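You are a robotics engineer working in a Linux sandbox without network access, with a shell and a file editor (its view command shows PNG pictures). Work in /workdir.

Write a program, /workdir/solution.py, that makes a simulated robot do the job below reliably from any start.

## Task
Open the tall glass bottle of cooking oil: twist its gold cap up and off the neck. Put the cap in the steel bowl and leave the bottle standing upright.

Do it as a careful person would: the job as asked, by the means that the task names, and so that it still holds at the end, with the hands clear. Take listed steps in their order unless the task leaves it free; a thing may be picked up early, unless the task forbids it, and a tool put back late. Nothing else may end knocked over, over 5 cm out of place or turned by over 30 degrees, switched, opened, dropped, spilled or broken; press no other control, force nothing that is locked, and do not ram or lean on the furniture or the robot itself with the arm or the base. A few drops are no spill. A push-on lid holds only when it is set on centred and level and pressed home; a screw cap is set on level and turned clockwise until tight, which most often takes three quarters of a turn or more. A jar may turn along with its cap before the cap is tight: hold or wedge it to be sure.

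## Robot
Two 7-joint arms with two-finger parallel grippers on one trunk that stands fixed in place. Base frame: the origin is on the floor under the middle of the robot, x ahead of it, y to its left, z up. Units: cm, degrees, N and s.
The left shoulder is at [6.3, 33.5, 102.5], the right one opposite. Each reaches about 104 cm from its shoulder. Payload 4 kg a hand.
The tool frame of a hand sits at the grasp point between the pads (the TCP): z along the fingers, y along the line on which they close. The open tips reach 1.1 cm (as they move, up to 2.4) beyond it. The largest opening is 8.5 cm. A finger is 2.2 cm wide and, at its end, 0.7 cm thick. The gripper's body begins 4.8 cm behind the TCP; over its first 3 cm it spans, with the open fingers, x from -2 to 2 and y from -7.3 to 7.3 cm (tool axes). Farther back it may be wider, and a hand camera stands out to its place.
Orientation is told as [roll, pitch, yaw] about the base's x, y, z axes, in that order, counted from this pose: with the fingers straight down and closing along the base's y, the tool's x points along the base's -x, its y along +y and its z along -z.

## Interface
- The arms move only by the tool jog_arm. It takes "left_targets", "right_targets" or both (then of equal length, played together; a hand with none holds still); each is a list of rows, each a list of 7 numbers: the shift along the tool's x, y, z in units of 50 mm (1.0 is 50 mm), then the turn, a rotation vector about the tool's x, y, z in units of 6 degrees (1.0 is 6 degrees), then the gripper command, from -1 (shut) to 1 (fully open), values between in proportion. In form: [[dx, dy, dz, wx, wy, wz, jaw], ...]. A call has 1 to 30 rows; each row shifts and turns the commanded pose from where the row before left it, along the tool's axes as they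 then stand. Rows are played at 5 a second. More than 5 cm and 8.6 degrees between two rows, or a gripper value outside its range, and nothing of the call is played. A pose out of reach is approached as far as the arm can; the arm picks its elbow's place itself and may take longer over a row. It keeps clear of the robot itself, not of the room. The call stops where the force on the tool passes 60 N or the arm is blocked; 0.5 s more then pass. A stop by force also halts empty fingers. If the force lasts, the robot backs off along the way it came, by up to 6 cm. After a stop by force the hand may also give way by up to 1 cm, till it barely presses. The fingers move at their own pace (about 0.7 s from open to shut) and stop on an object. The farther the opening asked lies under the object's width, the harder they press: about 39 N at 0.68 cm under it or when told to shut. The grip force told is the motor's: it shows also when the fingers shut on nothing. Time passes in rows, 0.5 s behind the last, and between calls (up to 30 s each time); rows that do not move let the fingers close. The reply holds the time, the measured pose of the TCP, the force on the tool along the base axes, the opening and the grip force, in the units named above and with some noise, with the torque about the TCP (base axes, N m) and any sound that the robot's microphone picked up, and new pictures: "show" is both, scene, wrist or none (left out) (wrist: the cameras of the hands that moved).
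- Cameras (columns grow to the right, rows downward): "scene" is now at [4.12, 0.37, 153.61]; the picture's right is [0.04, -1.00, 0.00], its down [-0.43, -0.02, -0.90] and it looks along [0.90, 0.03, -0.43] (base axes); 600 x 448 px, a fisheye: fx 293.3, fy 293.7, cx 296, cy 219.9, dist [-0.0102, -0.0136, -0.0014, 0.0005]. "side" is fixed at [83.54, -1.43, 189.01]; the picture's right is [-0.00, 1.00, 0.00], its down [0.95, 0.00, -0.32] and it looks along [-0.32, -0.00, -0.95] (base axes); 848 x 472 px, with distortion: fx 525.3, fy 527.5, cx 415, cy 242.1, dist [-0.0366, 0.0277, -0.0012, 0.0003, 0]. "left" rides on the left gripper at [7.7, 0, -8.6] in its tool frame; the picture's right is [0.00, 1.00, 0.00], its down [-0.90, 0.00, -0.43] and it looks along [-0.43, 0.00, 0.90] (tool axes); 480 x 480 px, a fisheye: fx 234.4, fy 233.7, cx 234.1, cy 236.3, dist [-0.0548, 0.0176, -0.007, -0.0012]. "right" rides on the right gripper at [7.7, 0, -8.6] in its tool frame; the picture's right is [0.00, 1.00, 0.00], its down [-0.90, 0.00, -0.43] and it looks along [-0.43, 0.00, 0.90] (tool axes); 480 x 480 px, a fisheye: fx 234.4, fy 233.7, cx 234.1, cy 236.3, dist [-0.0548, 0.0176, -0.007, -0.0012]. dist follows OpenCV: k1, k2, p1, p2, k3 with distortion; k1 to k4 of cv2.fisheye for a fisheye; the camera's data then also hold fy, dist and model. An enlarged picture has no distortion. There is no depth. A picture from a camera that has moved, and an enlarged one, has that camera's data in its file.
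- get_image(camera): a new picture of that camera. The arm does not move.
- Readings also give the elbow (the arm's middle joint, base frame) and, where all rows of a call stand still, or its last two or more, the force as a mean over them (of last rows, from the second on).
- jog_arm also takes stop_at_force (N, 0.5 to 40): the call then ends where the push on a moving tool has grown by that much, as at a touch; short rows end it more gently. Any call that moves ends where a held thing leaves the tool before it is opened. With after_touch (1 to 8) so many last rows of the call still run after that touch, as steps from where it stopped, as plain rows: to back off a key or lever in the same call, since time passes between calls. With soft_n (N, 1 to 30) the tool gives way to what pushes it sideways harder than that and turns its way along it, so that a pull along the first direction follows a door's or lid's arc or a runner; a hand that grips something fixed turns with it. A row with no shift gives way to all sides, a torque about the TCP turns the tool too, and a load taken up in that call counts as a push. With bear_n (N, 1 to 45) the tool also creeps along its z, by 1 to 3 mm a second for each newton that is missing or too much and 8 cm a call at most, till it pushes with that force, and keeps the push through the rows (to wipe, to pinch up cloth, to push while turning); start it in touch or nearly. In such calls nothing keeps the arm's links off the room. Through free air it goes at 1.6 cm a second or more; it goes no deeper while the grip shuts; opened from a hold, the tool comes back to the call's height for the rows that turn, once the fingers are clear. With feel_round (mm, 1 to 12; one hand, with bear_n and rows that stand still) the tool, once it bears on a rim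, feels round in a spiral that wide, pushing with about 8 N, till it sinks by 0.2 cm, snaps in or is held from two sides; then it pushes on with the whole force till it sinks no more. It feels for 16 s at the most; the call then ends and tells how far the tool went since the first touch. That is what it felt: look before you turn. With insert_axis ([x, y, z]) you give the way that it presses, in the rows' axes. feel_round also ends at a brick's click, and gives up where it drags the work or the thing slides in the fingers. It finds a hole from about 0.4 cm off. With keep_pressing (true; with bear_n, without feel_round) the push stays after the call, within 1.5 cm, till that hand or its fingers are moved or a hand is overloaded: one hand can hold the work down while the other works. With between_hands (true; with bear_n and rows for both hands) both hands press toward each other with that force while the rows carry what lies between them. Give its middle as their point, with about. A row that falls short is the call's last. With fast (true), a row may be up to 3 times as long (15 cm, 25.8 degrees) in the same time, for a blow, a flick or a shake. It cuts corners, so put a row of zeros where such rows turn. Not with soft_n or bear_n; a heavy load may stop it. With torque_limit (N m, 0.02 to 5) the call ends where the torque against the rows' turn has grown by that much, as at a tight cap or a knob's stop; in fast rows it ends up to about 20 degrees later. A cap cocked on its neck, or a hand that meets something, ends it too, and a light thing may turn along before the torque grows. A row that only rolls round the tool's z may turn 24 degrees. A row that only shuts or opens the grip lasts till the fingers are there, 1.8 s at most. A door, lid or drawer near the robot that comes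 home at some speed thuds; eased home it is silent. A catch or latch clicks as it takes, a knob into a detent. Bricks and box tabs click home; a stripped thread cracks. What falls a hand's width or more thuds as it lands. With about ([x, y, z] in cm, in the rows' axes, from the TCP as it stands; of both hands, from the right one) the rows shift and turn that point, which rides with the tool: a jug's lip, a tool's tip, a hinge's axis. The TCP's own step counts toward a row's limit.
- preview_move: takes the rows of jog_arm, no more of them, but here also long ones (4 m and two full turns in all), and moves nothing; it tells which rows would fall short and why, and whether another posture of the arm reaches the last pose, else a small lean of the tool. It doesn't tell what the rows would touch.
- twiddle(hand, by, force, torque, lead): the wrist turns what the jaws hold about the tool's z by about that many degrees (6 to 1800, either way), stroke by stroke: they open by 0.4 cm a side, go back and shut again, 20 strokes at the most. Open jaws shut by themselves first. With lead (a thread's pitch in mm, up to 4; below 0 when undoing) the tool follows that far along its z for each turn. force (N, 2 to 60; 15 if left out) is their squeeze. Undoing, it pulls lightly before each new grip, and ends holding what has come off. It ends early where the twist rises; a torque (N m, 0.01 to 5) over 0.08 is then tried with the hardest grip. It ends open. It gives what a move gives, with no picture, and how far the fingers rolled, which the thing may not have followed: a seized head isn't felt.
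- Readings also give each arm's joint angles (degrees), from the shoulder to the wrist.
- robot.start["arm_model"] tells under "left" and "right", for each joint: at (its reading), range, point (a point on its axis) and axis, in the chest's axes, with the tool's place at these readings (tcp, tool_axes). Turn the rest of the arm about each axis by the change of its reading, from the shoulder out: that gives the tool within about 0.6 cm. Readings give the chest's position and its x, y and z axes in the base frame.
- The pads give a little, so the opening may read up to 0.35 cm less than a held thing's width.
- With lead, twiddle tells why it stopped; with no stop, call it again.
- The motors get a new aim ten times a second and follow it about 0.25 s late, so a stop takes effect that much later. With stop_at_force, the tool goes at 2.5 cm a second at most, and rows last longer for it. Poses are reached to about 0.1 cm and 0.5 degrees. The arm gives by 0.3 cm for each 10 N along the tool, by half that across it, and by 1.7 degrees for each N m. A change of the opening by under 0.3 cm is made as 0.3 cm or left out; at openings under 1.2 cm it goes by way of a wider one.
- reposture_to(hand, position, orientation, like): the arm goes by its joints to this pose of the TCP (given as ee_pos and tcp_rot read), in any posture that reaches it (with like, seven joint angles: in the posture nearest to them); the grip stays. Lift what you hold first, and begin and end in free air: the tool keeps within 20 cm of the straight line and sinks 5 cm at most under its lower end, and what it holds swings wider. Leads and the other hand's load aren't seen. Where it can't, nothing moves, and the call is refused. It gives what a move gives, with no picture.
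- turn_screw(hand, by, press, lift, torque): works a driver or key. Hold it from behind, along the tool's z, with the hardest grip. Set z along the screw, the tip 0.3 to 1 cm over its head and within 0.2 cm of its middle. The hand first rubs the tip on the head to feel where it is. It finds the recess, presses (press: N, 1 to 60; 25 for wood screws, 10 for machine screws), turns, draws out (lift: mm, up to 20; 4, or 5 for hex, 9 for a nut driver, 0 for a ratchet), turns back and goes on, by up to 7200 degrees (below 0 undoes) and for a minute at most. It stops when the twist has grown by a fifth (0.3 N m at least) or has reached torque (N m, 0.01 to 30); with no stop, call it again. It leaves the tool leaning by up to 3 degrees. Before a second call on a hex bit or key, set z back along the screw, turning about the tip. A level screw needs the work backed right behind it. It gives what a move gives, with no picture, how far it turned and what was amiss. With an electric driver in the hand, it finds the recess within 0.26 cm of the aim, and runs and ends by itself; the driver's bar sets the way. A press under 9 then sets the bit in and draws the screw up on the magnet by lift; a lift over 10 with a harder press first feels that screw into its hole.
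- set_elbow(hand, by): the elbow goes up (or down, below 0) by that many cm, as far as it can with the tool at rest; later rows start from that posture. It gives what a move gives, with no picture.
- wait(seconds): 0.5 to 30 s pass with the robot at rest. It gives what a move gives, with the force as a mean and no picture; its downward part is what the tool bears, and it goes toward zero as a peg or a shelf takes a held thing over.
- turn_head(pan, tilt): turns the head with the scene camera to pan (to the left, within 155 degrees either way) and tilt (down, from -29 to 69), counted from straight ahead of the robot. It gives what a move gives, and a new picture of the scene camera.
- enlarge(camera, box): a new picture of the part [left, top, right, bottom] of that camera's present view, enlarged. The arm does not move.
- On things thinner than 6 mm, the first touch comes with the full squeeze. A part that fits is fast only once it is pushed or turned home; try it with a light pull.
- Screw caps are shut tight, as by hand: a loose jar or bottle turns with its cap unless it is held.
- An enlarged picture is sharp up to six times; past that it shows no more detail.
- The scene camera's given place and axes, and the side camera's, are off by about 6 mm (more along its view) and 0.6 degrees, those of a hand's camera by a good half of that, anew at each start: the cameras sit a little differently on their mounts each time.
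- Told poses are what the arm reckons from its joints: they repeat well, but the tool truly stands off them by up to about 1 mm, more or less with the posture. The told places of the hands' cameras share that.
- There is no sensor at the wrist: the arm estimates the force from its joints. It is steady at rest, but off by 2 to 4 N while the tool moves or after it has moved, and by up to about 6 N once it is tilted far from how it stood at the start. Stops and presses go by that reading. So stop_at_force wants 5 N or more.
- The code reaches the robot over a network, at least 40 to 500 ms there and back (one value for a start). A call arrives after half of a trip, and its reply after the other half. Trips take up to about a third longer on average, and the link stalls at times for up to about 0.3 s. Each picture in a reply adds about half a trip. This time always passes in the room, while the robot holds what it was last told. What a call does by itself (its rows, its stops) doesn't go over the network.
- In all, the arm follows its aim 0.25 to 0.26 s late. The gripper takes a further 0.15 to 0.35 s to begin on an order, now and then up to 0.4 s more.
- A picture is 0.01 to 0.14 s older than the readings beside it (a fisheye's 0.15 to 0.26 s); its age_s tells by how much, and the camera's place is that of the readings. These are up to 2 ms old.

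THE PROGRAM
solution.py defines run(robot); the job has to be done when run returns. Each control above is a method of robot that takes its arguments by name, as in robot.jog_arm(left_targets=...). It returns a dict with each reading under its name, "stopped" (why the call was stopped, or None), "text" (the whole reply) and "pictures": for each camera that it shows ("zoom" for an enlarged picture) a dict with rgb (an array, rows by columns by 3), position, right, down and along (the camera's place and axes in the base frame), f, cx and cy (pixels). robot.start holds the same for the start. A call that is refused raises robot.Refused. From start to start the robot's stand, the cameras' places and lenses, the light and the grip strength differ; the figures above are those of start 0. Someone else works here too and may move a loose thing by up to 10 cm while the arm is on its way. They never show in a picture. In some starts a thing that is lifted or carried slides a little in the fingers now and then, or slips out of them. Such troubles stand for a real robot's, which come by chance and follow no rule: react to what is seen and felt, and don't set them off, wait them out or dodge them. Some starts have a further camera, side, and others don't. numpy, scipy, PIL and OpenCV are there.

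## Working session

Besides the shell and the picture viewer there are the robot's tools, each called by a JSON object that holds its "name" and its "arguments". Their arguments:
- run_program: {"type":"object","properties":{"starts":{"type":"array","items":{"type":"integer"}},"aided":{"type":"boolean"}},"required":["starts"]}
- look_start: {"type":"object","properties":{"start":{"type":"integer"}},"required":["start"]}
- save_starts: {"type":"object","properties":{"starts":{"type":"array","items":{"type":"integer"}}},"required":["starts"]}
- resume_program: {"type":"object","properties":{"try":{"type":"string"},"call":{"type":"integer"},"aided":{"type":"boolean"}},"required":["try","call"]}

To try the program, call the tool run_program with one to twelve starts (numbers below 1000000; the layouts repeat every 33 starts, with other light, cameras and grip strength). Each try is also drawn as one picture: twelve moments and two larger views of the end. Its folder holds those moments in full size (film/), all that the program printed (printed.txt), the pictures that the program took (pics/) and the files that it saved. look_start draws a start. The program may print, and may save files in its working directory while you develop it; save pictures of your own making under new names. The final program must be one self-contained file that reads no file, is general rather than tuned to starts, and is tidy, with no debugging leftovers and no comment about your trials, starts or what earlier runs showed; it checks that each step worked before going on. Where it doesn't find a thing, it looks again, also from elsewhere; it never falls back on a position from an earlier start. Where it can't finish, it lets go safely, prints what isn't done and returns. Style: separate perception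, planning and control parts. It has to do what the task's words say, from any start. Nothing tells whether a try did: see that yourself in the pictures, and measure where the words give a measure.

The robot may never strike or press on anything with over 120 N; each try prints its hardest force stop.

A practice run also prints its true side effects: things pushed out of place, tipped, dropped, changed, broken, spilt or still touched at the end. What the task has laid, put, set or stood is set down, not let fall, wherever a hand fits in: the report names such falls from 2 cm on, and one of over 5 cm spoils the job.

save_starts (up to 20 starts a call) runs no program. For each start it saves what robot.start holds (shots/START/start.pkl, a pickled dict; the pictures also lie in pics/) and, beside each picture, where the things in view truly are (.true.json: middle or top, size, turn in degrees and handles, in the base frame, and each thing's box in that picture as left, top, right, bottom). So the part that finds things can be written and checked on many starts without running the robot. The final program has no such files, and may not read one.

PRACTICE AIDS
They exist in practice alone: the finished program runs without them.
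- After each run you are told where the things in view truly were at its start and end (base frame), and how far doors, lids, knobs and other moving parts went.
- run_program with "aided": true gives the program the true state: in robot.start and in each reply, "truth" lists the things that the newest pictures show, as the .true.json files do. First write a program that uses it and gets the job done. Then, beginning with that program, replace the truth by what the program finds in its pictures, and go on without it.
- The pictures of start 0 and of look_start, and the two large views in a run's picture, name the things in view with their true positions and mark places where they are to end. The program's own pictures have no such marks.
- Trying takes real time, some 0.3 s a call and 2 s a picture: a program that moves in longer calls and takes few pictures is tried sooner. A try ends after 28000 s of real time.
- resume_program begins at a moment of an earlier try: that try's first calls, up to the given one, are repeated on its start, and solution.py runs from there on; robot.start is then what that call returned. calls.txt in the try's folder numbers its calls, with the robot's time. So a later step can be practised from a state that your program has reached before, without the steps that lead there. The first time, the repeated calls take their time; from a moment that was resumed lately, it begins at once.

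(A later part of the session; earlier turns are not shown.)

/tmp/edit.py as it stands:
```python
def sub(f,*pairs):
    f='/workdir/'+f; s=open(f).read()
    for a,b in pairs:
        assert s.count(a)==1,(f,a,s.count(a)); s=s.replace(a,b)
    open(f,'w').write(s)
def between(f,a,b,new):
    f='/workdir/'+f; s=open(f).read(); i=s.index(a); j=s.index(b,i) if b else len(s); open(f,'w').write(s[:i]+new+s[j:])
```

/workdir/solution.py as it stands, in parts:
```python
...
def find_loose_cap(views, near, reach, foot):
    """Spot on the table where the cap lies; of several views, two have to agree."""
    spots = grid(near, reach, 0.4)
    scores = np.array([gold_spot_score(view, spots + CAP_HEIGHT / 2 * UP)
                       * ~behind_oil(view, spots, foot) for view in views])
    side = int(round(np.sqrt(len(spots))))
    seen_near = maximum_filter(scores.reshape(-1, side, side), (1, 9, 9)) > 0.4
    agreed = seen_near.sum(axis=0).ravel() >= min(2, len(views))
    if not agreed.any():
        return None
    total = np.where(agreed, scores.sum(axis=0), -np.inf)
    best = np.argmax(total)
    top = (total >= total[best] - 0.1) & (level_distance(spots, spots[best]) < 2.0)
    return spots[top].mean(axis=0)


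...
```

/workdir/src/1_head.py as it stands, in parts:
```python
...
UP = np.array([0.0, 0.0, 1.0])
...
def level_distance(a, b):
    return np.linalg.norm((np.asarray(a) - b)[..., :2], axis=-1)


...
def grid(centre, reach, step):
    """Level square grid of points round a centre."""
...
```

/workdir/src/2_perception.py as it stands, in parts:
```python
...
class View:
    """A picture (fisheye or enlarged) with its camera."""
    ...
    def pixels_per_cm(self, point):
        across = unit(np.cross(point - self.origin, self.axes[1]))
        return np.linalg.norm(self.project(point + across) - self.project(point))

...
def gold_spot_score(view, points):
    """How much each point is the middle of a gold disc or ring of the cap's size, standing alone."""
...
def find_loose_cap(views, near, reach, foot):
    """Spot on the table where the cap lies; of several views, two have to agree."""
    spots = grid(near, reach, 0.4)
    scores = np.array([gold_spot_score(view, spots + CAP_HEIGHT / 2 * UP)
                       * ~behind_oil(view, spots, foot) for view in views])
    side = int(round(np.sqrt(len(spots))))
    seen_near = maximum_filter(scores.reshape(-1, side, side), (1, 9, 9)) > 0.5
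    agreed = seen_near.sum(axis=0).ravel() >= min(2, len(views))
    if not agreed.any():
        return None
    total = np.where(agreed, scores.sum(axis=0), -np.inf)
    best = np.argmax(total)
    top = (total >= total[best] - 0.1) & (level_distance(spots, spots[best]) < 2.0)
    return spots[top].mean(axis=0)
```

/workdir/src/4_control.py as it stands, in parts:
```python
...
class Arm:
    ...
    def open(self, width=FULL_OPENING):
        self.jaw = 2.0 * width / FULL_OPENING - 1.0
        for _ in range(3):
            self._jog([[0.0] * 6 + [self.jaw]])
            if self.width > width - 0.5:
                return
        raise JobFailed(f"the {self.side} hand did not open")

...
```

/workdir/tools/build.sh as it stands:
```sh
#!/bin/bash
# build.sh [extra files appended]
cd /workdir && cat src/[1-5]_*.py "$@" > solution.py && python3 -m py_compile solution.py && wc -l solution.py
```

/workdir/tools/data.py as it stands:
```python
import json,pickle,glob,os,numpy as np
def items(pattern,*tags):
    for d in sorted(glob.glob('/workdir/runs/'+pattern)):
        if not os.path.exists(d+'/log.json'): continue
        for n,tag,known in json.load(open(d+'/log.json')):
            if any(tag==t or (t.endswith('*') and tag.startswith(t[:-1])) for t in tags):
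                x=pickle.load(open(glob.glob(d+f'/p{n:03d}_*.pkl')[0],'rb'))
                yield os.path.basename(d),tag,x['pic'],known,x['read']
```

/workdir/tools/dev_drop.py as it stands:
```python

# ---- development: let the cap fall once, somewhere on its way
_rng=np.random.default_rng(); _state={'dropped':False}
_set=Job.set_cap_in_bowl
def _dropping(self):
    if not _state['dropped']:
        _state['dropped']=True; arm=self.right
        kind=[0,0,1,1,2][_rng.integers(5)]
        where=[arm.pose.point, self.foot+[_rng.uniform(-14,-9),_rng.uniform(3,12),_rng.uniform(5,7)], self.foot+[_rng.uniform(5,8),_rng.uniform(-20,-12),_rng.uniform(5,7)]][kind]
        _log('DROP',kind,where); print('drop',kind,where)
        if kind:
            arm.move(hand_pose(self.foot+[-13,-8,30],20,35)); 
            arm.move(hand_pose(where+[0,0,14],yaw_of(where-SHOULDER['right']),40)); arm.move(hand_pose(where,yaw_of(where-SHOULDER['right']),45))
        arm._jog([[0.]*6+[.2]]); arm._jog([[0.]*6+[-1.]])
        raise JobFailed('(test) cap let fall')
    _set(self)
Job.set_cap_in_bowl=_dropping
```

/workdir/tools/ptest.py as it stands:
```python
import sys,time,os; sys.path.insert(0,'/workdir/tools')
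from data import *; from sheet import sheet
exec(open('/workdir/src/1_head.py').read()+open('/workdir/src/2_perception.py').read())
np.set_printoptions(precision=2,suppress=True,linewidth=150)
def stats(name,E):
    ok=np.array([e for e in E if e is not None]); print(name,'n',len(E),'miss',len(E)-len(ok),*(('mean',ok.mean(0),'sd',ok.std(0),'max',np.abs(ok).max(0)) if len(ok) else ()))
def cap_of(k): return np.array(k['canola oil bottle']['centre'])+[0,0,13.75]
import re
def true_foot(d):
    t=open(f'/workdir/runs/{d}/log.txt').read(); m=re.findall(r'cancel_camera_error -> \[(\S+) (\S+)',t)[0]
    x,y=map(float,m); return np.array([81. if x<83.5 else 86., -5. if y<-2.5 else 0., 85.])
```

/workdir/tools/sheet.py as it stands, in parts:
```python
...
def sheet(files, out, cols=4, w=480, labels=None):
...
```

View /workdir/viz/s.png

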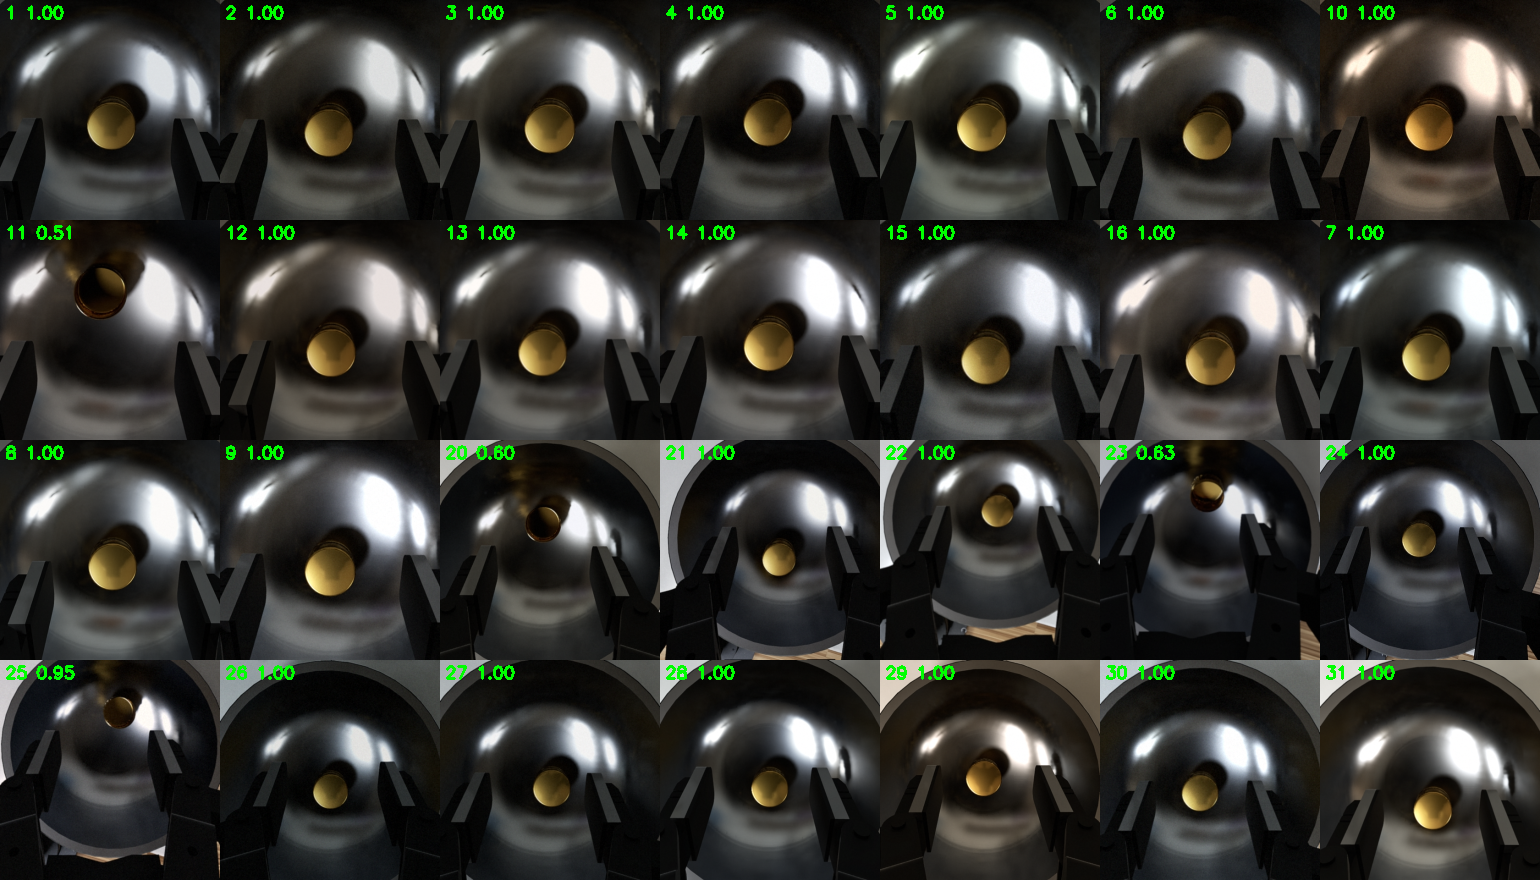

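```bash
cd /workdir && python3 - <<'E'
exec(open('/tmp/edit.py').read())
sub('src/2_perception.py',('(1, 9, 9)) > 0.5','(1, 9, 9)) > 0.4'))
sub('tools/dev_drop.py',('[0,0,1,1,2]','[1,1,1,1,2]'))
E
cat > /tmp/t13.py <<'E'
exec(open('/workdir/tools/ptest.py').read())
for s in range(100,116):
    pat='013' if s<108 else '014'
    it=[x for x in items(f'{pat}_start{s}','search_scene','search_left','search_right') if x[3]['lid']['centre'][2]<90]
    if not it: continue
    k=it[0][3]; foot=cap_of(k)-28.15*UP; c=np.array(k['lid']['centre'])
    it=[x for x in it if np.allclose(x[3]['lid']['centre'],c,atol=1)]
    V=[View(x[2]) for x in it]
    t=time.time(); a=find_loose_cap(V[:3],foot,32,foot); t=time.time()-t
    print(s,c,a,len(V),find_loose_cap(V[6:13],foot,32,foot) if len(V)>=13 else '','%.1fs'%t)
E
python3 /tmp/t13.py; tools/build.sh tools/devwrap.py tools/dev_drop.py
```

```text
100 [110.4  -0.8  86. ] [111.1  -1.   85. ] 39 [111.1  -1.   85. ] 0.4s
101 [64.8 -1.6 86. ] [65.  -1.7 85. ] 9  0.4s
102 [62.  -3.6 86.6] [62.8 -3.4 85. ] 39 [64.2 -3.4 85. ] 0.4s
103 [106.8  -2.2  87. ] None 39 [54.77  3.53 85.  ] 0.4s
104 [ 76.8 -16.9  86. ] None 39 [51.3 -2.7 85. ] 0.4s
105 [108.6 -14.3  87.7] [113.  -14.7  85. ] 39 [113.  -14.7  85. ] 0.4s
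106 [ 80.1 -22.   86. ] None 39 [54.7  3.2 85. ] 0.4s
107 [ 84.7 -15.3  86. ] [ 85.  -14.9  85. ] 39 [ 85.  -14.9  85. ] 0.4s
108 [64.6 -6.2 86. ] [65. -6. 85.] 51 [65.  -5.8 85. ] 0.4s
109 [65.6 -0.2 86. ] [65.8  0.5 85. ] 55 [65.6  0.5 85. ] 0.4s
110 [ 76.9 -23.8  86.6] [ 78.71 -24.    85.  ] 9  0.4s
111 [61.2 -3.2 86. ] [62.17 -3.73 85.  ] 39 [62.1 -3.6 85. ] 0.4s
112 [ 73.2 -13.2  86.4] [ 73.33 -12.47  85.  ] 12  0.4s
113 [ 68.9 -13.3  86.4] [ 69.3 -13.1  85. ] 12  0.4s
114 [ 69.1 -19.1  86.4] [ 68.6 -18.4  85. ] 12  0.4s
115 [64.9  3.6 86. ] [65.67  4.2  85.  ] 51 [65.8  4.4 85. ] 0.4s
956 solution.py
```

{"name": "run_program", "arguments": {"starts": [116,117,118,119,120,121,122,123], "aided": true}}

```text
start 116: the program ran to its end; ended at 155 s after 106 calls; force stops 0; side effects: none; picture: runs/015_start116/film.png
truly, at the start (base frame, cm): canola oil bottle middle [81.0, 0.0, 99.4], turned 180.0 degrees
truly, at the end (base frame, cm): canola oil bottle middle [81.1, -0.4, 99.4], turned 179.0 degrees; washing machine program dial middle [55.6, 3.5, 77.6], turned to -0.0 degrees (shut 0.0, open 315.0); washing machine soap drawer middle [64.7, 21.5, 77.0], slid to 0.0 (shut 0.0, open 20.0); steel bowl middle [68.0, -14.0, 88.2], turned 180.0 degrees; lid middle [67.8, -14.9, 86.4], turned 149.0 degrees
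truly, parts that move: washing machine program dial turns from 0 (shut) to 315 (open) degrees: -0 at the start, -0 to -0 on the way, -0 at the end; washing machine soap drawer slides from 0 (shut) to 200 (open) mm: 0 at the start, 0 to 0 on the way, 0 at the end; washing machine stop cock turns from 0 (shut) to 90 (open) degrees: 90 at the start, 90 to 90 on the way, 90 at the end; tumble dryer start button slides from 0 (shut) to 2 (open) mm: -0 at the start, -0 to -0 on the way, -0 at the end; washing machine door turns from 0 (shut) to 130 (open) degrees: 0 at the start, 0 to 0 on the way, 0 at the end
drop 1 [67.40 10.35 90.92]
Setback: (test) cap let fall.
Done: the cap lies in the bowl and the open bottle stands upright.

start 117: the program ran to its end; ended at 196 s after 152 calls; force stops 0; side effects: none; picture: runs/015_start117/film.png
truly, at the start (base frame, cm): canola oil bottle middle [86.0, 0.0, 99.4], turned 180.0 degrees
truly, at the end (base frame, cm): canola oil bottle middle [86.0, -0.2, 99.4], turned 180.0 degrees; lid middle [63.5, -0.2, 86.0], turned 118.0 degrees; washing machine program dial middle [60.6, 3.5, 77.6], turned to -0.0 degrees (shut 0.0, open 315.0); washing machine soap drawer middle [69.7, 21.5, 77.0], slid to 0.0 (shut 0.0, open 20.0); steel bowl middle [73.0, -14.0, 88.2], turned 180.0 degrees
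truly, parts that move: washing machine program dial turns from 0 (shut) to 315 (open) degrees: -0 at the start, -0 to -0 on the way, -0 at the end; washing machine soap drawer slides from 0 (shut) to 200 (open) mm: 0 at the start, 0 to 0 on the way, 0 at the end; washing machine stop cock turns from 0 (shut) to 90 (open) degrees: 90 at the start, 90 to 90 on the way, 90 at the end
drop 1 [72.20 8.03 90.18]
Setback: the right hand did not arrive: stopped in row 6 (right hand): the held thing left the tool; the commanded pose is now the measured one.
Setback: the cap was not seen where it should lie.
Setback: the cap was not seen where it should lie.
Setback: the cap was not seen where it should lie.
Setback: the cap was not seen where it should lie.
Not done: putting the cap in the bowl.

start 118: the program ran to its end; ended at 172 s after 107 calls; force stops 0; side effects: none; picture: runs/015_start118/film.png
truly, at the start (base frame, cm): canola oil bottle middle [81.0, 0.0, 99.4], turned 180.0 degrees
truly, at the end (base frame, cm): canola oil bottle middle [81.0, 0.0, 99.4], turned 180.0 degrees; washing machine program dial middle [55.6, 3.5, 77.6], turned to -0.0 degrees (shut 0.0, open 315.0); washing machine soap drawer middle [64.7, 21.5, 77.0], slid to 0.0 (shut 0.0, open 20.0); steel bowl middle [68.0, -14.0, 88.2], turned 180.0 degrees; lid middle [68.3, -14.0, 86.4], turned 169.0 degrees
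truly, parts that move: washing machine program dial turns from 0 (shut) to 315 (open) degrees: -0 at the start, -0 to -0 on the way, -0 at the end; washing machine soap drawer slides from 0 (shut) to 200 (open) mm: 0 at the start, 0 to 0 on the way, 0 at the end; washing machine stop cock turns from 0 (shut) to 90 (open) degrees: 90 at the start, 90 to 90 on the way, 90 at the end
drop 2 [87.52 -18.28 91.92]
Setback: (test) cap let fall.
Done: the cap lies in the bowl and the open bottle stands upright.

start 119: the program ran to its end; ended at 199 s after 132 calls; force stops 0; side effects: none; picture: runs/015_start119/film.png
truly, at the start (base frame, cm): canola oil bottle middle [86.0, 0.0, 99.4], turned 180.0 degrees
truly, at the end (base frame, cm): canola oil bottle middle [86.0, 0.2, 99.4], turned -179.0 degrees; washing machine program dial middle [60.6, 3.5, 77.6], turned to -0.0 degrees (shut 0.0, open 315.0); washing machine soap drawer middle [69.7, 21.5, 77.0], slid to 0.0 (shut 0.0, open 20.0); steel bowl middle [73.0, -14.0, 88.2], turned 180.0 degrees; lid middle [72.9, -13.7, 86.4], turned 167.0 degrees
truly, parts that move: washing machine program dial turns from 0 (shut) to 315 (open) degrees: -0 at the start, -0 to -0 on the way, -0 at the end; washing machine soap drawer slides from 0 (shut) to 200 (open) mm: 0 at the start, 0 to 0 on the way, 0 at the end; washing machine stop cock turns from 0 (shut) to 90 (open) degrees: 90 at the start, 90 to 90 on the way, 90 at the end; washing machine door turns from 0 (shut) to 130 (open) degrees: 0 at the start, 0 to 0 on the way, 0 at the end
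drop 1 [72.12 9.07 90.35]
Setback: (test) cap let fall.
Setback: the right hand did not arrive: stopped in row 7 (right hand): the held thing left the tool; the commanded pose is now the measured one.
Done: the cap lies in the bowl and the open bottle stands upright.

start 120: the program ran to its end; ended at 186 s after 106 calls; force stops 0; side effects: none; picture: runs/015_start120/film.png
truly, at the start (base frame, cm): canola oil bottle middle [81.0, 0.0, 99.4], turned 180.0 degrees
truly, at the end (base frame, cm): canola oil bottle middle [81.1, 0.2, 99.4], turned -179.0 degrees; washing machine program dial middle [55.6, 3.5, 77.6], turned to -0.0 degrees (shut 0.0, open 315.0); washing machine soap drawer middle [64.7, 21.5, 77.0], slid to 0.0 (shut 0.0, open 20.0); steel bowl middle [67.9, -14.0, 88.2], turned 180.0 degrees; lid middle [68.2, -14.4, 86.4], turned 70.0 degrees
truly, parts that move: washing machine program dial turns from 0 (shut) to 315 (open) degrees: -0 at the start, -0 to -0 on the way, -0 at the end; washing machine soap drawer slides from 0 (shut) to 200 (open) mm: 0 at the start, 0 to 0 on the way, 0 at the end; washing machine stop cock turns from 0 (shut) to 90 (open) degrees: 90 at the start, 90 to 90 on the way, 90 at the end
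drop 2 [88.87 -18.79 90.93]
Setback: (test) cap let fall.
Done: the cap lies in the bowl and the open bottle stands upright.

start 121: the program ran to its end; ended at 327 s after 202 calls; force stops 0; side effects: steel bowl was pushed out of place; picture: runs/015_start121/film.png
truly, at the start (base frame, cm): canola oil bottle middle [86.0, 0.0, 99.4], turned 180.0 degrees
truly, at the end (base frame, cm): canola oil bottle middle [86.1, -0.2, 99.4], turned 179.0 degrees; washing machine program dial middle [60.6, 3.5, 77.6], turned to -0.0 degrees (shut 0.0, open 315.0); washing machine soap drawer middle [69.7, 21.5, 77.0], slid to 0.0 (shut 0.0, open 20.0); steel bowl middle [75.0, -13.3, 88.2], turned 128.0 degrees; lid middle [75.5, -12.9, 86.4], turned -61.0 degrees
truly, parts that move: washing machine program dial turns from 0 (shut) to 315 (open) degrees: -0 at the start, -0 to -0 on the way, -0 at the end; washing machine soap drawer slides from 0 (shut) to 200 (open) mm: 0 at the start, 0 to 0 on the way, 0 at the end; washing machine stop cock turns from 0 (shut) to 90 (open) degrees: 90 at the start, 90 to 90 on the way, 90 at the end; tumble dryer start button slides from 0 (shut) to 2 (open) mm: -0 at the start, -0 to -0 on the way, -0 at the end; washing machine door turns from 0 (shut) to 130 (open) degrees: 0 at the start, 0 to 0 on the way, 0 at the end
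drop 1 [76.56 3.20 89.98]
Setback: (test) cap let fall.
Setback: the right hand did not arrive: stopped in row 4 (right hand): the held thing left the tool; the commanded pose is now the measured one.
Setback: the right hand has no clear way down within its reach.
Setback: the cap was not seen where it should lie.
Done: the cap lies in the bowl and the open bottle stands upright.

start 122: the program ran to its end; ended at 205 s after 106 calls; force stops 0; side effects: none; picture: runs/015_start122/film.png
truly, at the start (base frame, cm): canola oil bottle middle [81.0, 0.0, 99.4], turned 180.0 degrees
truly, at the end (base frame, cm): canola oil bottle middle [81.0, 0.1, 99.4], turned -180.0 degrees; washing machine program dial middle [55.6, 3.5, 77.6], turned to -0.0 degrees (shut 0.0, open 315.0); washing machine soap drawer middle [64.7, 21.5, 77.0], slid to 0.0 (shut 0.0, open 20.0); steel bowl middle [68.0, -14.0, 88.2], turned 180.0 degrees; lid middle [67.7, -14.7, 86.4], turned 144.0 degrees
truly, parts that move: washing machine program dial turns from 0 (shut) to 315 (open) degrees: -0 at the start, -0 to -0 on the way, -0 at the end; washing machine soap drawer slides from 0 (shut) to 200 (open) mm: 0 at the start, 0 to 0 on the way, 0 at the end; washing machine stop cock turns from 0 (shut) to 90 (open) degrees: 90 at the start, 90 to 90 on the way, 90 at the end; washing machine door turns from 0 (shut) to 130 (open) degrees: 0 at the start, 0 to 0 on the way, 0 at the end
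drop 1 [70.49 11.11 90.21]
Setback: (test) cap let fall.
Done: the cap lies in the bowl and the open bottle stands upright.

start 123: the program ran to its end; ended at 157 s after 107 calls; force stops 0; side effects: none; picture: runs/015_start123/film.png
truly, at the start (base frame, cm): canola oil bottle middle [86.0, 0.0, 99.4], turned 180.0 degrees
truly, at the end (base frame, cm): canola oil bottle middle [86.1, 0.1, 99.4], turned -180.0 degrees; washing machine program dial middle [60.6, 3.5, 77.6], turned to -0.0 degrees (shut 0.0, open 315.0); washing machine soap drawer middle [69.7, 21.5, 77.0], slid to 0.0 (shut 0.0, open 20.0); steel bowl middle [73.0, -14.0, 88.2], turned 180.0 degrees; lid middle [71.9, -14.1, 86.4], turned 141.0 degrees
truly, parts that move: washing machine program dial turns from 0 (shut) to 315 (open) degrees: -0 at the start, -0 to -0 on the way, -0 at the end; washing machine soap drawer slides from 0 (shut) to 200 (open) mm: 0 at the start, 0 to 0 on the way, 0 at the end; washing machine stop cock turns from 0 (shut) to 90 (open) degrees: 90 at the start, 90 to 90 on the way, 90 at the end; washing machine door turns from 0 (shut) to 130 (open) degrees: 0 at the start, 0 to 0 on the way, 0 at the end
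drop 1 [73.23 8.36 91.68]
Setback: (test) cap let fall.
Done: the cap lies in the bowl and the open bottle stands upright.
```

```bash
cd /workdir && awk '/cap_comes_up/{f=1} f' runs/015_start117/log.txt | grep -v '   pic' | cut -c1-170 | head -60
```

```text
 104.3 cap_comes_up     jog r p[85.56 -0.72 114.22] y61 p25 F[3.1, -1.0, -2.1] w3.2 e[47, -36, 111] q[-1, 79, -135, 31, 89, 66, 35] 
    TRUTH lid [85.8, -0.3, 117.0] 119.0 0
 106.2 open_bottle      jog r p[85.49 -0.67 116.97] y61 p25 F[1.3, -0.9, -2.8] w3.2 e[47, -34, 114] q[1, 75, -134, 24, 87, 68, 37] 
    TRUTH lid [73.7, -13.2, 116.9] 119.0 0
 108.8 open_bottle      jog r p[73.44 -13.61 116.82] y61 p25 F[2.3, -1.3, -3.0] w3.2 e[43, -52, 107] q[-24, 85, -138, 69, 86, 74, 15] 
 110.2 withdraw         jog l p[85.64 0.02 97.98] y0 p3 F[1.4, 1.2, -1.7] w8.52 e[39, 16, 122] q[29, 63, -10, 74, -41, -57, 34] 
 112.3 withdraw         jog l p[76.62 0.05 98.41] y-0 p3 F[3.2, 0.3, -0.3] w8.52 e[36, 14, 126] q[33, 56, -11, 92, -42, -68, 28] 
 115.8 withdraw         jog l p[57.19 15.00 115.96] y-25 p15 F[3.6, 0.3, -1.4] w8.52 e[7, 34, 144] q[-8, 2, -21, 129, 26, -27, -19] 
DROP 1 [72.20 8.03 90.18]
    TRUTH lid [73.5, -7.8, 114.9] 78.0 8
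 117.9 _dropping        jog r p[73.06 -7.94 115.01] y20 p35 F[1.1, -2.6, 1.5] w3.2 e[43, -44, 118] q[-14, 69, -115, 82, 115, 82, -50] 
    TRUTH lid [72.6, 8.3, 104.0] 90.0 13
 120.2 _dropping        jog r p[72.22 8.08 104.15] y32 p40 F[1.2, -0.9, -0.5] w3.2 e[47, -33, 112] q[2, 77, -109, 74, 118, 75, -45] 
    TRUTH lid [66.1, 0.8, 87.0] 125.0 115
 122.0 _dropping        jog r p[72.15 7.94 90.25] y32 p45 F[2.6, -0.3, 2.2] w0.0 e[48, -34, 105] q[1, 88, -102, 78, 124, 72, -49] stopped in row 6 (right hand): the held 
    TRUTH lid [63.5, -0.2, 86.0] 118.0 180
 123.7 withdraw         jog r p[72.14 7.95 90.28] y32 p45 F[2.9, -0.6, 1.4] w5.56 e[48, -34, 105] q[1, 88, -102, 78, 123, 72, -49] 
 126.0 withdraw         jog r p[66.75 4.55 96.66] y32 p45 F[1.1, -0.1, -1.7] w5.56 e[47, -37, 109] q[-4, 81, -106, 90, 118, 79, -54] 
 129.7 withdraw         jog r p[61.10 -10.94 127.89] y20 p42 F[2.0, -1.6, -0.9] w5.56 e[37, -43, 129] q[-15, 52, -126, 73, 96, 99, -46] 
    find_bowl -> [73.50 -13.37 84.88]
    spot_capped_bottle -> None
    spot_capped_bottle -> None
    spot_capped_bottle -> None
    find_standing_bottle -> [85.10 0.03 84.88]
    find_loose_cap -> [64.04 0.29 84.88]
 135.1 pick_up_cap      jog r p[61.07 -10.90 127.87] y20 p42 F[2.1, -1.4, -0.7] w5.56 e[37, -43, 129] q[-15, 52, -126, 74, 96, 99, -46] 
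 138.5 close_in         jog r p[64.03 0.27 104.84] y31 p55 F[0.2, 0.4, 0.3] w5.56 e[45, -37, 117] q[-4, 70, -111, 80, 100, 90, -47] 
    find_loose_cap -> [64.04 -0.31 84.88]
 140.6 close_in         jog r p[64.03 -0.28 96.90] y30 p67 F[0.6, -0.9, -0.7] w5.56 e[47, -34, 114] q[0, 75, -108, 72, 97, 94, -42] 
    find_loose_cap -> None
 143.1 withdraw         jog r p[61.07 -2.13 105.23] y29 p67 F[0.2, 1.2, -0.6] w5.56 e[44, -35, 119] q[-1, 67, -111, 70, 91, 100, -42] 
 145.8 withdraw         jog r p[60.08 -11.01 127.85] y20 p42 F[0.5, 0.0, -0.2] w5.56 e[36, -44, 130] q[-17, 50, -125, 75, 94, 97, -47] 
    find_bowl -> [73.34 -13.29 84.88]
    spot_capped_bottle -> None
    spot_capped_bottle -> None
    spot_capped_bottle -> None
    find_standing_bottle -> [85.10 0.03 84.88]
    find_loose_cap -> [63.90 0.43 84.88]
 151.2 pick_up_cap      jog r p[60.06 -10.95 127.86] y20 p42 F[0.5, 0.2, -0.1] w5.56 e[36, -44, 130] q[-17, 50, -125, 75, 94, 97, -47] 
 154.7 close_in         jog r p[63.90 0.38 104.85] y30 p55 F[1.0, 0.5, -0.4] w5.56 e[45, -37, 118] q[-4, 69, -110, 79, 98, 89, -46] 
    find_loose_cap -> [63.90 -0.17 84.88]
 156.8 close_in         jog r p[63.92 -0.19 96.83] y30 p67 F[1.3, 0.8, 0.2] w5.56 e[46, -35, 114] q[-1, 74, -106, 73, 95, 92, -43] 
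    find_loose_cap -> None
 159.6 withdraw         jog r p[60.87 -1.95 105.17] y30 p67 F[1.0, -0.5, -1.4] w5.56 e[44, -36, 120] q[-2, 67, -110, 71, 90, 99, -42] 
 162.3 withdraw         jog r p[60.14 -10.92 127.96] y20 p42 F[0.3, -0.7, 0.8] w5.56 e[36, -44, 130] q[-17, 50, -124, 74, 93, 98, -47] 
    find_bowl -> [73.40 -13.27 84.88]
    spot_capped_bottle -> None
    spot_capped_bottle -> None
    spot_capped_bottle -> None
    find_standing_bottle -> [85.10 0.03 84.88]
    find_loose_cap -> [63.90 0.43 84.88]
 167.9 pick_up_cap      jog r p[60.17 -10.92 127.93] y20 p42 F[0.4, -0.7, 0.8] w5.56 e[36, -44, 130] q[-17, 50, -124, 74, 93, 98, -47] 
 171.2 close_in         jog r p[63.99 0.49 104.87] y30 p55 F[1.6, -1.4, 0.9] w5.56 e[45, -37, 118] q[-4, 69, -109, 79, 98, 88, -47] 
    find_loose_cap -> [63.90 -0.17 84.88]
 173.6 close_in         jog r p[63.90 -0.20 96.90] y30 p67 F[1.5, -0.7, 0.0] w5.56 e[46, -35, 115] q[-1, 74, -105, 73, 94, 92, -43] 
    find_loose_cap -> None
 176.1 withdraw         jog r p[60.90 -2.05 105.25] y30 p67 F[1.4, -0.2, -0.4] w5.56 e[44, -36, 120] q[-2, 66, -110, 71, 89, 98, -42] 
 178.8 withdraw         jog r p[60.13 -10.93 127.85] y20 p42 F[1.6, -0.3, -1.2] w5.56 e[36, -44, 130] q[-17, 50, -124, 75, 93, 97, -47] 
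    find_bowl -> [73.40 -13.27 84.88]
    spot_capped_bottle -> None
```

```bash
cd /workdir && awk '/DROP/{f=1} f' runs/015_start121/log.txt | grep -v '   pic\|spot_capped\|measure_cap' | sed 's/ q\[[^]]*\]//' | cut -c1-150 | head -130
```

```text
DROP 1 [76.56 3.20 89.98]
    TRUTH lid [73.1, -8.0, 114.8] 78.0 10
 126.9 _dropping        jog r p[72.68 -8.20 114.96] y20 p35 F[0.3, 1.7, 1.6] w3.18 e[44, -44, 118] 
    TRUTH lid [76.7, 3.4, 104.0] 81.0 11
 129.2 _dropping        jog r p[76.55 3.23 104.01] y27 p40 F[0.8, 2.7, 2.5] w3.18 e[47, -35, 112] 
    TRUTH lid [76.6, 3.3, 90.0] 80.0 12
 131.2 _dropping        jog r p[76.55 3.23 89.95] y28 p45 F[0.1, 2.2, 2.2] w3.18 e[48, -36, 104] 
    TRUTH lid [72.5, 0.9, 86.0] 80.0 0
 132.7 _dropping        jog r p[76.53 3.26 89.96] y28 p45 F[0.0, 2.4, 2.3] w5.14 e[48, -36, 104] 
 134.5 _dropping        jog r p[76.53 3.26 89.96] y28 p45 F[0.0, 2.3, 2.3] w0.0 e[48, -36, 104] 
 136.4 withdraw         jog r p[76.53 3.26 89.96] y28 p45 F[0.0, 2.3, 2.3] w5.55 e[48, -36, 104] 
 138.5 withdraw         jog r p[70.88 0.30 96.30] y28 p45 F[0.3, 1.7, 1.0] w5.55 e[47, -40, 108] 
 142.3 withdraw         jog r p[60.95 -11.14 128.05] y20 p43 F[0.7, 2.0, 1.7] w5.55 e[37, -43, 129] 
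 143.4 withdraw         jog r p[60.62 -11.18 127.91] y20 p42 F[-0.4, 1.3, 1.2] w5.55 e[37, -44, 129] 
    find_bowl -> [72.72 -13.50 84.91]
    find_standing_bottle -> [85.28 0.52 84.91]
    find_loose_cap -> [72.28 1.32 84.91]
 152.0 pick_up_cap      jog r p[60.63 -11.15 127.91] y20 p42 F[-0.4, 1.3, 1.3] w5.55 e[37, -44, 129] 
 156.1 close_in         jog r p[72.28 1.21 104.80] y-17 p55 F[0.0, 1.5, 1.7] w5.55 e[42, -20, 120] 
    find_loose_cap -> [72.36 0.92 84.91]
 161.2 close_in         jog r p[72.28 0.97 96.98] y72 p67 F[-0.5, 1.2, 1.5] w5.55 e[47, -29, 113] 
    find_loose_cap -> [72.36 0.52 84.91]
 166.9 pick_up_cap      jog r p[72.45 0.45 87.76] y72 p67 F[0.2, 1.6, 1.2] w5.55 e[48, -33, 107] 
 169.1 pick_up_cap      jog r p[72.43 0.50 87.80] y72 p67 F[-0.3, 1.8, 1.8] w3.26 e[48, -33, 107] 
    TRUTH lid [72.4, 1.4, 95.1] 81.0 0
 171.6 pick_up_cap      jog r p[72.32 1.02 96.95] y72 p67 F[-0.1, 2.6, 1.2] w3.26 e[46, -29, 113] 
    TRUTH lid [64.7, -10.2, 86.0] -85.0 180
 173.2 close_in         jog r p[72.49 -3.91 99.53] y52 p63 F[0.1, 1.5, 1.2] w0.0 e[46, -37, 114] stopped in row 4 (right hand): the held thing left th
 175.2 withdraw         jog r p[72.49 -3.86 99.53] y52 p63 F[-0.4, 1.9, 1.0] w5.51 e[46, -37, 114] 
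 177.6 withdraw         jog r p[70.03 -7.08 107.61] y52 p63 F[-0.7, 1.3, 1.3] w5.51 e[45, -38, 118] 
 180.4 withdraw         jog r p[60.25 -10.41 127.89] y20 p42 F[0.1, 1.6, 2.2] w5.51 e[35, -44, 131] 
    find_bowl -> [72.55 -13.55 84.91]
    find_standing_bottle -> [84.78 0.18 84.91]
    find_loose_cap -> None
 190.4 search           jog r p[75.79 -20.85 119.79] y20 p42 F[-0.6, 3.0, 2.2] w5.51 e[39, -50, 122] 
 193.6 search           jog r p[59.78 -10.81 128.00] y20 p42 F[0.2, 2.0, 1.4] w5.51 e[34, -44, 131] 
    find_loose_cap -> None
 196.4 search           jog l p[63.79 27.15 119.89] y-25 p15 F[-3.4, 2.2, 0.0] w8.51 e[10, 36, 144] 
 199.2 search           jog l p[55.74 15.17 115.93] y-25 p15 F[-3.8, 2.8, 1.0] w8.51 e[6, 34, 145] 
    find_loose_cap -> [64.65 -9.55 84.91]
 200.9 pick_up_cap      jog r p[59.75 -10.81 127.99] y20 p42 F[-0.8, 1.9, 1.5] w5.51 e[34, -44, 131] 
 204.2 close_in         jog r p[64.65 -9.42 104.84] y52 p55 F[-0.8, 1.2, 1.7] w5.51 e[43, -49, 114] 
    find_loose_cap -> [64.65 -10.15 84.91]
 206.9 close_in         jog r p[64.69 -10.16 96.90] y52 p67 F[-0.4, 1.0, 2.6] w5.51 e[45, -46, 112] 
    find_loose_cap -> [64.65 -10.55 84.91]
    TRUTH lid [63.6, -9.8, 86.0] -86.0 180
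    TRUTH steel bowl [71.5, -13.7, 89.5] -180.0 23
 212.5 pick_up_cap      jog r p[64.55 -10.56 88.05] y51 p67 F[-1.5, 1.9, 3.4] w5.55 e[45, -48, 107] 
    TRUTH lid [64.6, -10.1, 86.3] -79.0 167
    TRUTH steel bowl [70.8, -16.0, 89.0] 153.0 12
 218.4 pick_up_cap      jog r p[64.72 -10.56 89.08] y50 p66 F[-0.6, 1.0, 18.3] w3.74 e[45, -47, 107] 
    TRUTH steel bowl [69.8, -14.2, 89.5] 156.0 24
    TRUTH lid [63.0, -9.3, 86.0] -61.0 180
 220.5 pick_up_cap      jog r p[64.73 -10.22 95.76] y52 p67 F[0.4, 0.8, 2.7] w0.63 e[45, -46, 112] 
    TRUTH steel bowl [69.4, -13.7, 90.1] 157.0 29
 221.7 pick_up_cap      jog r p[64.66 -10.11 96.78] y55 p67 F[-0.6, 0.6, 0.0] w0.59 e[45, -45, 112] 
    TRUTH steel bowl [75.6, -18.9, 98.5] 127.0 30
 224.1 close_in         jog r p[72.50 -13.54 105.04] y17 p55 F[-0.5, 2.1, -0.4] w0.59 e[43, -45, 118] 
    find_bowl -> None
    find_bowl -> [89.42 -19.90 84.91]
    TRUTH steel bowl [75.0, -13.3, 88.3] 128.0 0
 227.0 withdraw         jog r p[72.51 -13.48 105.06] y17 p55 F[0.2, 2.1, 1.4] w5.55 e[43, -45, 118] 
 229.1 withdraw         jog r p[67.53 -15.02 112.44] y17 p55 F[0.3, 0.4, 1.5] w5.51 e[40, -46, 123] 
 231.6 withdraw         jog r p[59.76 -10.74 127.84] y20 p42 F[1.2, 2.7, 2.5] w5.51 e[35, -44, 131] 
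    find_bowl -> [74.68 -12.72 84.91]
    find_standing_bottle -> [84.95 0.35 84.91]
    find_loose_cap -> None
 241.8 search           jog r p[76.02 -20.69 119.86] y20 p42 F[-0.1, 2.2, 1.2] w5.51 e[40, -49, 122] 
 245.0 search           jog r p[59.85 -10.61 127.84] y20 p42 F[0.6, 2.9, 2.1] w5.51 e[35, -44, 131] 
    find_loose_cap -> None
 247.8 search           jog l p[63.92 27.37 119.92] y-25 p15 F[-2.0, 2.6, 0.1] w8.51 e[10, 35, 144] 
 250.4 search           jog l p[55.97 15.27 115.94] y-25 p15 F[-2.6, 1.4, -0.3] w8.51 e[6, 33, 145] 
    find_loose_cap -> [63.21 -8.58 84.91]
 252.1 pick_up_cap      jog r p[59.87 -10.60 127.86] y20 p42 F[0.6, 2.3, 2.5] w5.51 e[35, -44, 131] 
 255.4 close_in         jog r p[63.33 -8.57 104.91] y-6 p55 F[0.3, 1.0, 2.5] w5.55 e[42, -37, 124] 
    find_loose_cap -> [62.41 -9.38 84.91]
 258.4 close_in         jog r p[62.40 -9.44 96.93] y7 p67 F[-0.6, 0.2, 1.5] w5.55 e[44, -41, 118] 
    find_loose_cap -> None
 261.8 withdraw         jog r p[58.90 -9.88 105.24] y7 p67 F[-0.3, 0.5, 1.1] w5.51 e[41, -41, 124] 
 264.7 withdraw         jog r p[59.99 -10.59 127.96] y20 p42 F[0.1, 2.1, 1.0] w5.51 e[34, -44, 132] 
    find_bowl -> [74.79 -12.77 84.91]
    find_standing_bottle -> [85.05 0.35 84.91]
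    find_loose_cap -> None
 274.8 search           jog r p[76.06 -20.67 119.91] y20 p42 F[-0.4, 2.2, 1.3] w5.55 e[39, -49, 123] 
 278.0 search           jog r p[60.13 -10.71 127.88] y20 p42 F[0.2, 1.9, 1.9] w5.51 e[34, -45, 132] 
    find_loose_cap -> None
 280.9 search           jog l p[63.98 27.45 119.82] y-25 p15 F[-2.0, 1.3, 0.3] w8.51 e[10, 36, 144] 
 283.6 search           jog l p[56.01 15.33 115.88] y-25 p15 F[-2.4, 2.1, 0.4] w8.51 e[6, 34, 145] 
    find_loose_cap -> [63.05 -8.45 84.91]
 285.3 pick_up_cap      jog r p[60.14 -10.71 127.88] y20 p42 F[0.2, 2.4, 2.4] w5.55 e[34, -45, 132] 
 288.7 close_in         jog r p[62.94 -8.35 104.83] y9 p55 F[0.0, 0.9, 1.5] w5.51 e[41, -42, 124] 
    find_loose_cap -> [62.38 -9.52 84.91]
 291.8 close_in         jog r p[62.34 -9.39 96.94] y24 p67 F[0.5, 2.1, 1.9] w5.55 e[44, -44, 118] 
    find_loose_cap -> [62.48 -9.52 84.91]
 297.3 pick_up_cap      jog r p[62.53 -9.60 87.81] y23 p67 F[0.1, 1.0, 1.8] w5.51 e[45, -45, 113] 
 299.5 pick_up_cap      jog r p[62.53 -9.59 87.84] y23 p67 F[0.0, 1.0, 1.9] w3.26 e[45, -45, 113] 
    TRUTH lid [62.8, -9.2, 95.1] -61.0 179
 301.8 pick_up_cap      jog r p[62.31 -9.44 96.95] y24 p67 F[-1.4, 0.4, 1.7] w3.26 e[44, -44, 118] 
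    TRUTH lid [75.7, -12.4, 103.2] -67.0 168
 304.3 close_in         jog r p[74.80 -12.77 104.89] y17 p55 F[-0.6, 0.6, 1.9] w3.26 e[43, -44, 119] 
    find_bowl -> [75.19 -13.17 84.91]
    TRUTH lid [75.6, -13.0, 95.0] -63.0 179
 306.9 close_in         jog r p[75.12 -13.23 96.86] y16 p67 F[-0.5, 0.8, 1.0] w3.18 e[45, -40, 116] 
    find_bowl -> [75.09 -13.17 84.91]
    TRUTH lid [75.6, -13.0, 88.2] -63.0 179
 311.0 lower_cap        jog r p[75.15 -13.15 90.04] y16 p67 F[-0.4, 1.7, 0.9] w3.18 e[46, -42, 112] 
    TRUTH lid [75.5, -13.0, 86.5] -61.0 177
 314.5 lower_cap        jog r p[75.10 -13.15 88.12] y16 p67 F[-1.5, 0.7, 2.2] w3.15 e[46, -42, 111] stopped in row 13 (right hand): the force on the t
    find_bowl -> [75.84 -13.27 84.91]
 316.5 set_cap_in_bowl  jog r p[75.10 -13.12 88.11] y16 p67 F[-1.4, 0.9, 1.6] w5.0 e[46, -42, 111] 
 318.6 set_cap_in_bowl  jog r p[75.17 -13.31 96.88] y16 p67 F[0.0, 2.0, 1.2] w5.0 e[45, -40, 117] 
    find_loose_cap -> [75.74 -12.77 84.91]
 322.1 withdraw         jog r p[71.79 -14.31 105.24] y16 p67 F[-0.3, 1.4, 1.9] w5.0 e[43, -41, 121] 
 325.1 withdraw         jog r p[60.15 -10.79 127.87] y20 p42 F[0.2, 2.1, 1.4] w5.0 e[33, -45, 132] 
    find_standing_bottle -> [85.30 0.60 84.91]
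```

```bash
cd /workdir && awk '/DROP/{f=1} f' runs/015_start119/log.txt | grep -v '   pic\|spot_capped\|measure_cap' | sed 's/ q\[[^]]*\]//' | cut -c1-150 | head -70
```

```text
DROP 1 [72.12 9.07 90.35]
    TRUTH lid [72.8, -7.7, 114.9] 75.0 8
 114.7 _dropping        jog r p[72.52 -7.81 115.17] y20 p35 F[-1.6, 2.6, 3.4] w3.21 e[42, -45, 122] 
    TRUTH lid [72.3, 9.2, 104.0] 88.0 13
 117.2 _dropping        jog r p[72.05 9.11 104.32] y33 p40 F[-2.2, 0.9, 4.2] w3.21 e[46, -33, 115] 
    TRUTH lid [72.3, 9.2, 90.0] 89.0 18
 119.0 _dropping        jog r p[72.09 9.07 90.36] y33 p45 F[-1.7, 2.0, 2.5] w3.21 e[48, -33, 108] 
    TRUTH lid [66.2, 6.6, 86.0] 129.0 180
 120.3 _dropping        jog r p[72.09 9.07 90.36] y33 p45 F[-1.9, 2.2, 2.9] w5.08 e[48, -33, 108] 
 121.8 _dropping        jog r p[72.09 9.07 90.36] y33 p45 F[-1.9, 2.3, 2.8] w0.0 e[48, -33, 108] 
 123.3 withdraw         jog r p[72.09 9.07 90.36] y33 p45 F[-1.8, 2.3, 2.7] w5.56 e[48, -33, 108] 
 125.2 withdraw         jog r p[66.80 5.52 96.71] y33 p45 F[-1.6, 3.3, 3.2] w5.56 e[47, -37, 113] 
 128.9 withdraw         jog r p[60.52 -10.64 128.29] y20 p42 F[-0.7, 2.5, 1.3] w5.56 e[35, -44, 131] 
 129.7 withdraw         jog r p[60.54 -10.70 128.13] y20 p42 F[-0.9, 2.5, 1.6] w5.56 e[35, -44, 131] 
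    find_bowl -> [73.62 -13.79 85.16]
    find_standing_bottle -> [85.72 0.21 85.16]
    find_loose_cap -> [67.12 6.81 85.16]
 134.6 pick_up_cap      jog r p[60.53 -10.68 128.14] y20 p42 F[-0.7, 2.5, 1.5] w5.56 e[35, -44, 131] 
 138.3 close_in         jog r p[67.10 6.87 105.18] y33 p55 F[-2.5, 1.1, 2.6] w5.56 e[45, -31, 119] 
    find_loose_cap -> [66.52 6.21 85.16]
 140.8 close_in         jog r p[66.51 6.24 97.15] y34 p67 F[0.9, 0.7, 1.5] w5.56 e[46, -28, 115] 
    find_loose_cap -> [66.38 6.34 85.16]
 145.7 pick_up_cap      jog r p[66.47 6.35 88.08] y33 p67 F[-1.5, -0.7, 3.3] w5.56 e[47, -30, 110] 
    TRUTH lid [66.5, 6.3, 86.0] 130.0 180
 147.6 pick_up_cap      jog r p[66.45 6.35 88.07] y34 p67 F[-1.5, -0.9, 3.4] w3.24 e[47, -30, 110] 
    TRUTH lid [66.5, 6.2, 95.1] 130.0 179
 149.7 pick_up_cap      jog r p[66.58 6.25 97.13] y34 p67 F[0.0, 0.8, 0.2] w3.24 e[46, -28, 115] 
    TRUTH lid [71.6, 0.7, 86.0] 132.0 180
 151.6 close_in         jog r p[70.28 -4.35 101.35] y24 p61 F[-0.4, 0.0, 0.8] w2.13 e[45, -38, 118] stopped in row 7 (right hand): the held thing left
 153.6 withdraw         jog r p[66.24 -6.12 109.29] y24 p61 F[-0.9, 0.0, 2.4] w0.0 e[42, -39, 123] 
 156.2 withdraw         jog r p[60.72 -10.85 128.14] y20 p42 F[-0.8, 3.4, 2.9] w0.0 e[35, -44, 131] 
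    find_bowl -> [73.62 -13.89 85.16]
    find_standing_bottle -> [85.72 0.21 85.16]
    find_loose_cap -> [72.12 0.61 85.16]
 161.9 pick_up_cap      jog r p[60.73 -10.83 128.12] y20 p42 F[-0.8, 3.3, 2.9] w5.51 e[35, -44, 131] 
 165.6 close_in         jog r p[72.27 0.69 105.22] y-17 p55 F[0.6, 0.7, 3.2] w5.51 e[42, -21, 121] 
    find_loose_cap -> [71.92 0.41 85.16]
 167.8 close_in         jog r p[71.90 0.33 97.11] y-18 p67 F[0.3, 0.9, 3.0] w5.51 e[44, -21, 117] 
    find_loose_cap -> [71.72 0.41 85.16]
 172.6 pick_up_cap      jog r p[71.69 0.32 88.09] y-18 p67 F[1.2, 0.8, 3.3] w5.51 e[46, -24, 112] 
    TRUTH lid [71.5, 0.4, 86.0] 133.0 180
 174.6 pick_up_cap      jog r p[71.67 0.37 88.09] y-18 p67 F[0.9, 0.7, 3.2] w3.21 e[46, -24, 112] 
    TRUTH lid [71.8, 0.3, 95.0] 133.0 180
 176.7 pick_up_cap      jog r p[71.90 0.25 97.06] y-18 p67 F[2.1, 0.1, 0.4] w3.21 e[44, -22, 117] 
    TRUTH lid [74.0, -13.9, 103.1] 166.0 168
 179.3 close_in         jog r p[73.68 -13.93 105.16] y16 p55 F[-0.9, 1.5, 2.2] w3.21 e[43, -45, 120] 
    find_bowl -> [72.95 -14.31 85.16]
    TRUTH lid [72.8, -14.3, 95.1] 167.0 180
 181.2 close_in         jog r p[72.94 -14.28 97.13] y16 p67 F[-0.7, 1.1, 2.7] w3.21 e[45, -43, 116] 
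    find_bowl -> [73.02 -13.64 85.16]
    TRUTH lid [72.9, -13.7, 88.2] 167.0 180
 185.0 lower_cap        jog r p[73.02 -13.65 90.31] y16 p67 F[0.3, 0.8, 3.7] w3.21 e[46, -43, 113] 
    TRUTH lid [72.8, -13.7, 86.4] 167.0 180
 188.2 lower_cap        jog r p[72.96 -13.67 88.49] y16 p67 F[0.5, 0.6, 4.6] w3.21 e[46, -44, 112] stopped in row 13 (right hand): the force on the to
    find_bowl -> [73.92 -14.54 85.16]
 189.8 set_cap_in_bowl  jog r p[72.97 -13.66 88.49] y16 p67 F[0.7, 0.8, 3.9] w5.0 e[46, -44, 112] 
 191.8 set_cap_in_bowl  jog r p[72.95 -14.25 97.14] y16 p67 F[0.1, 1.6, 0.7] w5.0 e[44, -43, 117] 
    find_loose_cap -> [73.02 -13.84 85.16]
 194.4 withdraw         jog r p[69.60 -15.29 105.38] y16 p67 F[-0.2, 0.8, 1.5] w5.0 e[42, -43, 122] 
 197.0 withdraw         jog r p[60.63 -10.58 128.20] y19 p42 F[-0.3, 2.9, 2.9] w5.0 e[33, -44, 132] 
 197.9 withdraw         jog r p[60.73 -10.82 128.09] y20 p42 F[-1.0, 2.9, 3.7] w5.0 e[33, -45, 132] 
    find_standing_bottle -> [85.97 0.21 85.16]
```

```bash
cd /workdir && cat > /tmp/t14.py <<'E'
exec(open('/workdir/tools/ptest.py').read())
L=[];lab=[]
for s in (117,121,119,116,123):
  for d,tag,p,k,r in list(items(f'015_start{s}','sight_loose_cap_right_zoom'))[:{117:2,121:8,119:2,116:2,123:2}[s]]:
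    v=View(p); c=np.array(k['lid']['centre']); spots=grid(np.array([c[0],c[1],85.]),8,.4); sc=gold_spot_score(v,spots+UP)
    near=level_distance(spots,c)<2
    print(d,c,'%.2f %.2f'%(sc[near].max(),sc[~(level_distance(spots,c)<4)].max()),spots[sc.argmax()][:2]-c[:2],'ppc %.0f'%v.pixels_per_cm(c))
    L+= [p['rgb']]; lab+=[d[9:]+' %.2f'%sc[near].max()]
    if sc[near].max()<.6: L+=[np.dstack([400*v.amber]*3)]; lab+=['amber']
sheet(L,'/workdir/viz/s.png',5,310,lab)
E
python3 /tmp/t14.py
```

```text
015_start117 [63.5 -0.2 86. ] 0.90 0.35 [ 0.4 -0.4] ppc 17
015_start117 [63.5 -0.2 86. ] 0.35 0.15 [-0.4  0. ] ppc 15
015_start121 [72.5  0.9 86. ] 1.00 0.17 [-0.4 -0.4] ppc 17
015_start121 [72.5  0.9 86. ] 1.00 0.06 [-0.4 -0.8] ppc 15
015_start121 [ 64.7 -10.2  86. ] 0.51 0.21 [ 0.  -0.4] ppc 17
015_start121 [ 64.7 -10.2  86. ] 0.48 0.19 [0. 0.] ppc 15
015_start121 [63.  -9.3 86. ] 0.49 0.15 [-0.4  0. ] ppc 17
015_start121 [63.  -9.3 86. ] 0.38 0.20 [-0.8  0. ] ppc 15
015_start121 [63.  -9.3 86. ] 0.48 0.16 [-0.8  0. ] ppc 17
015_start121 [63.  -9.3 86. ] 0.37 0.17 [-0.8 -0.4] ppc 15
015_start119 [66.2  6.6 86. ] 1.00 0.14 [ 0.4 -0.4] ppc 17
015_start119 [66.2  6.6 86. ] 1.00 0.23 [ 0.  -0.4] ppc 15
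015_start116 [61.9  6.2 86. ] 1.00 0.11 [ 0.  -0.4] ppc 17
015_start116 [61.9  6.2 86. ] 1.00 0.25 [ 0.  -0.4] ppc 16
015_start123 [67.2  4.5 86. ] 1.00 0.25 [0.  0.4] ppc 17
015_start123 [67.2  4.5 86. ] 1.00 0.26 [0.  0.4] ppc 15
```

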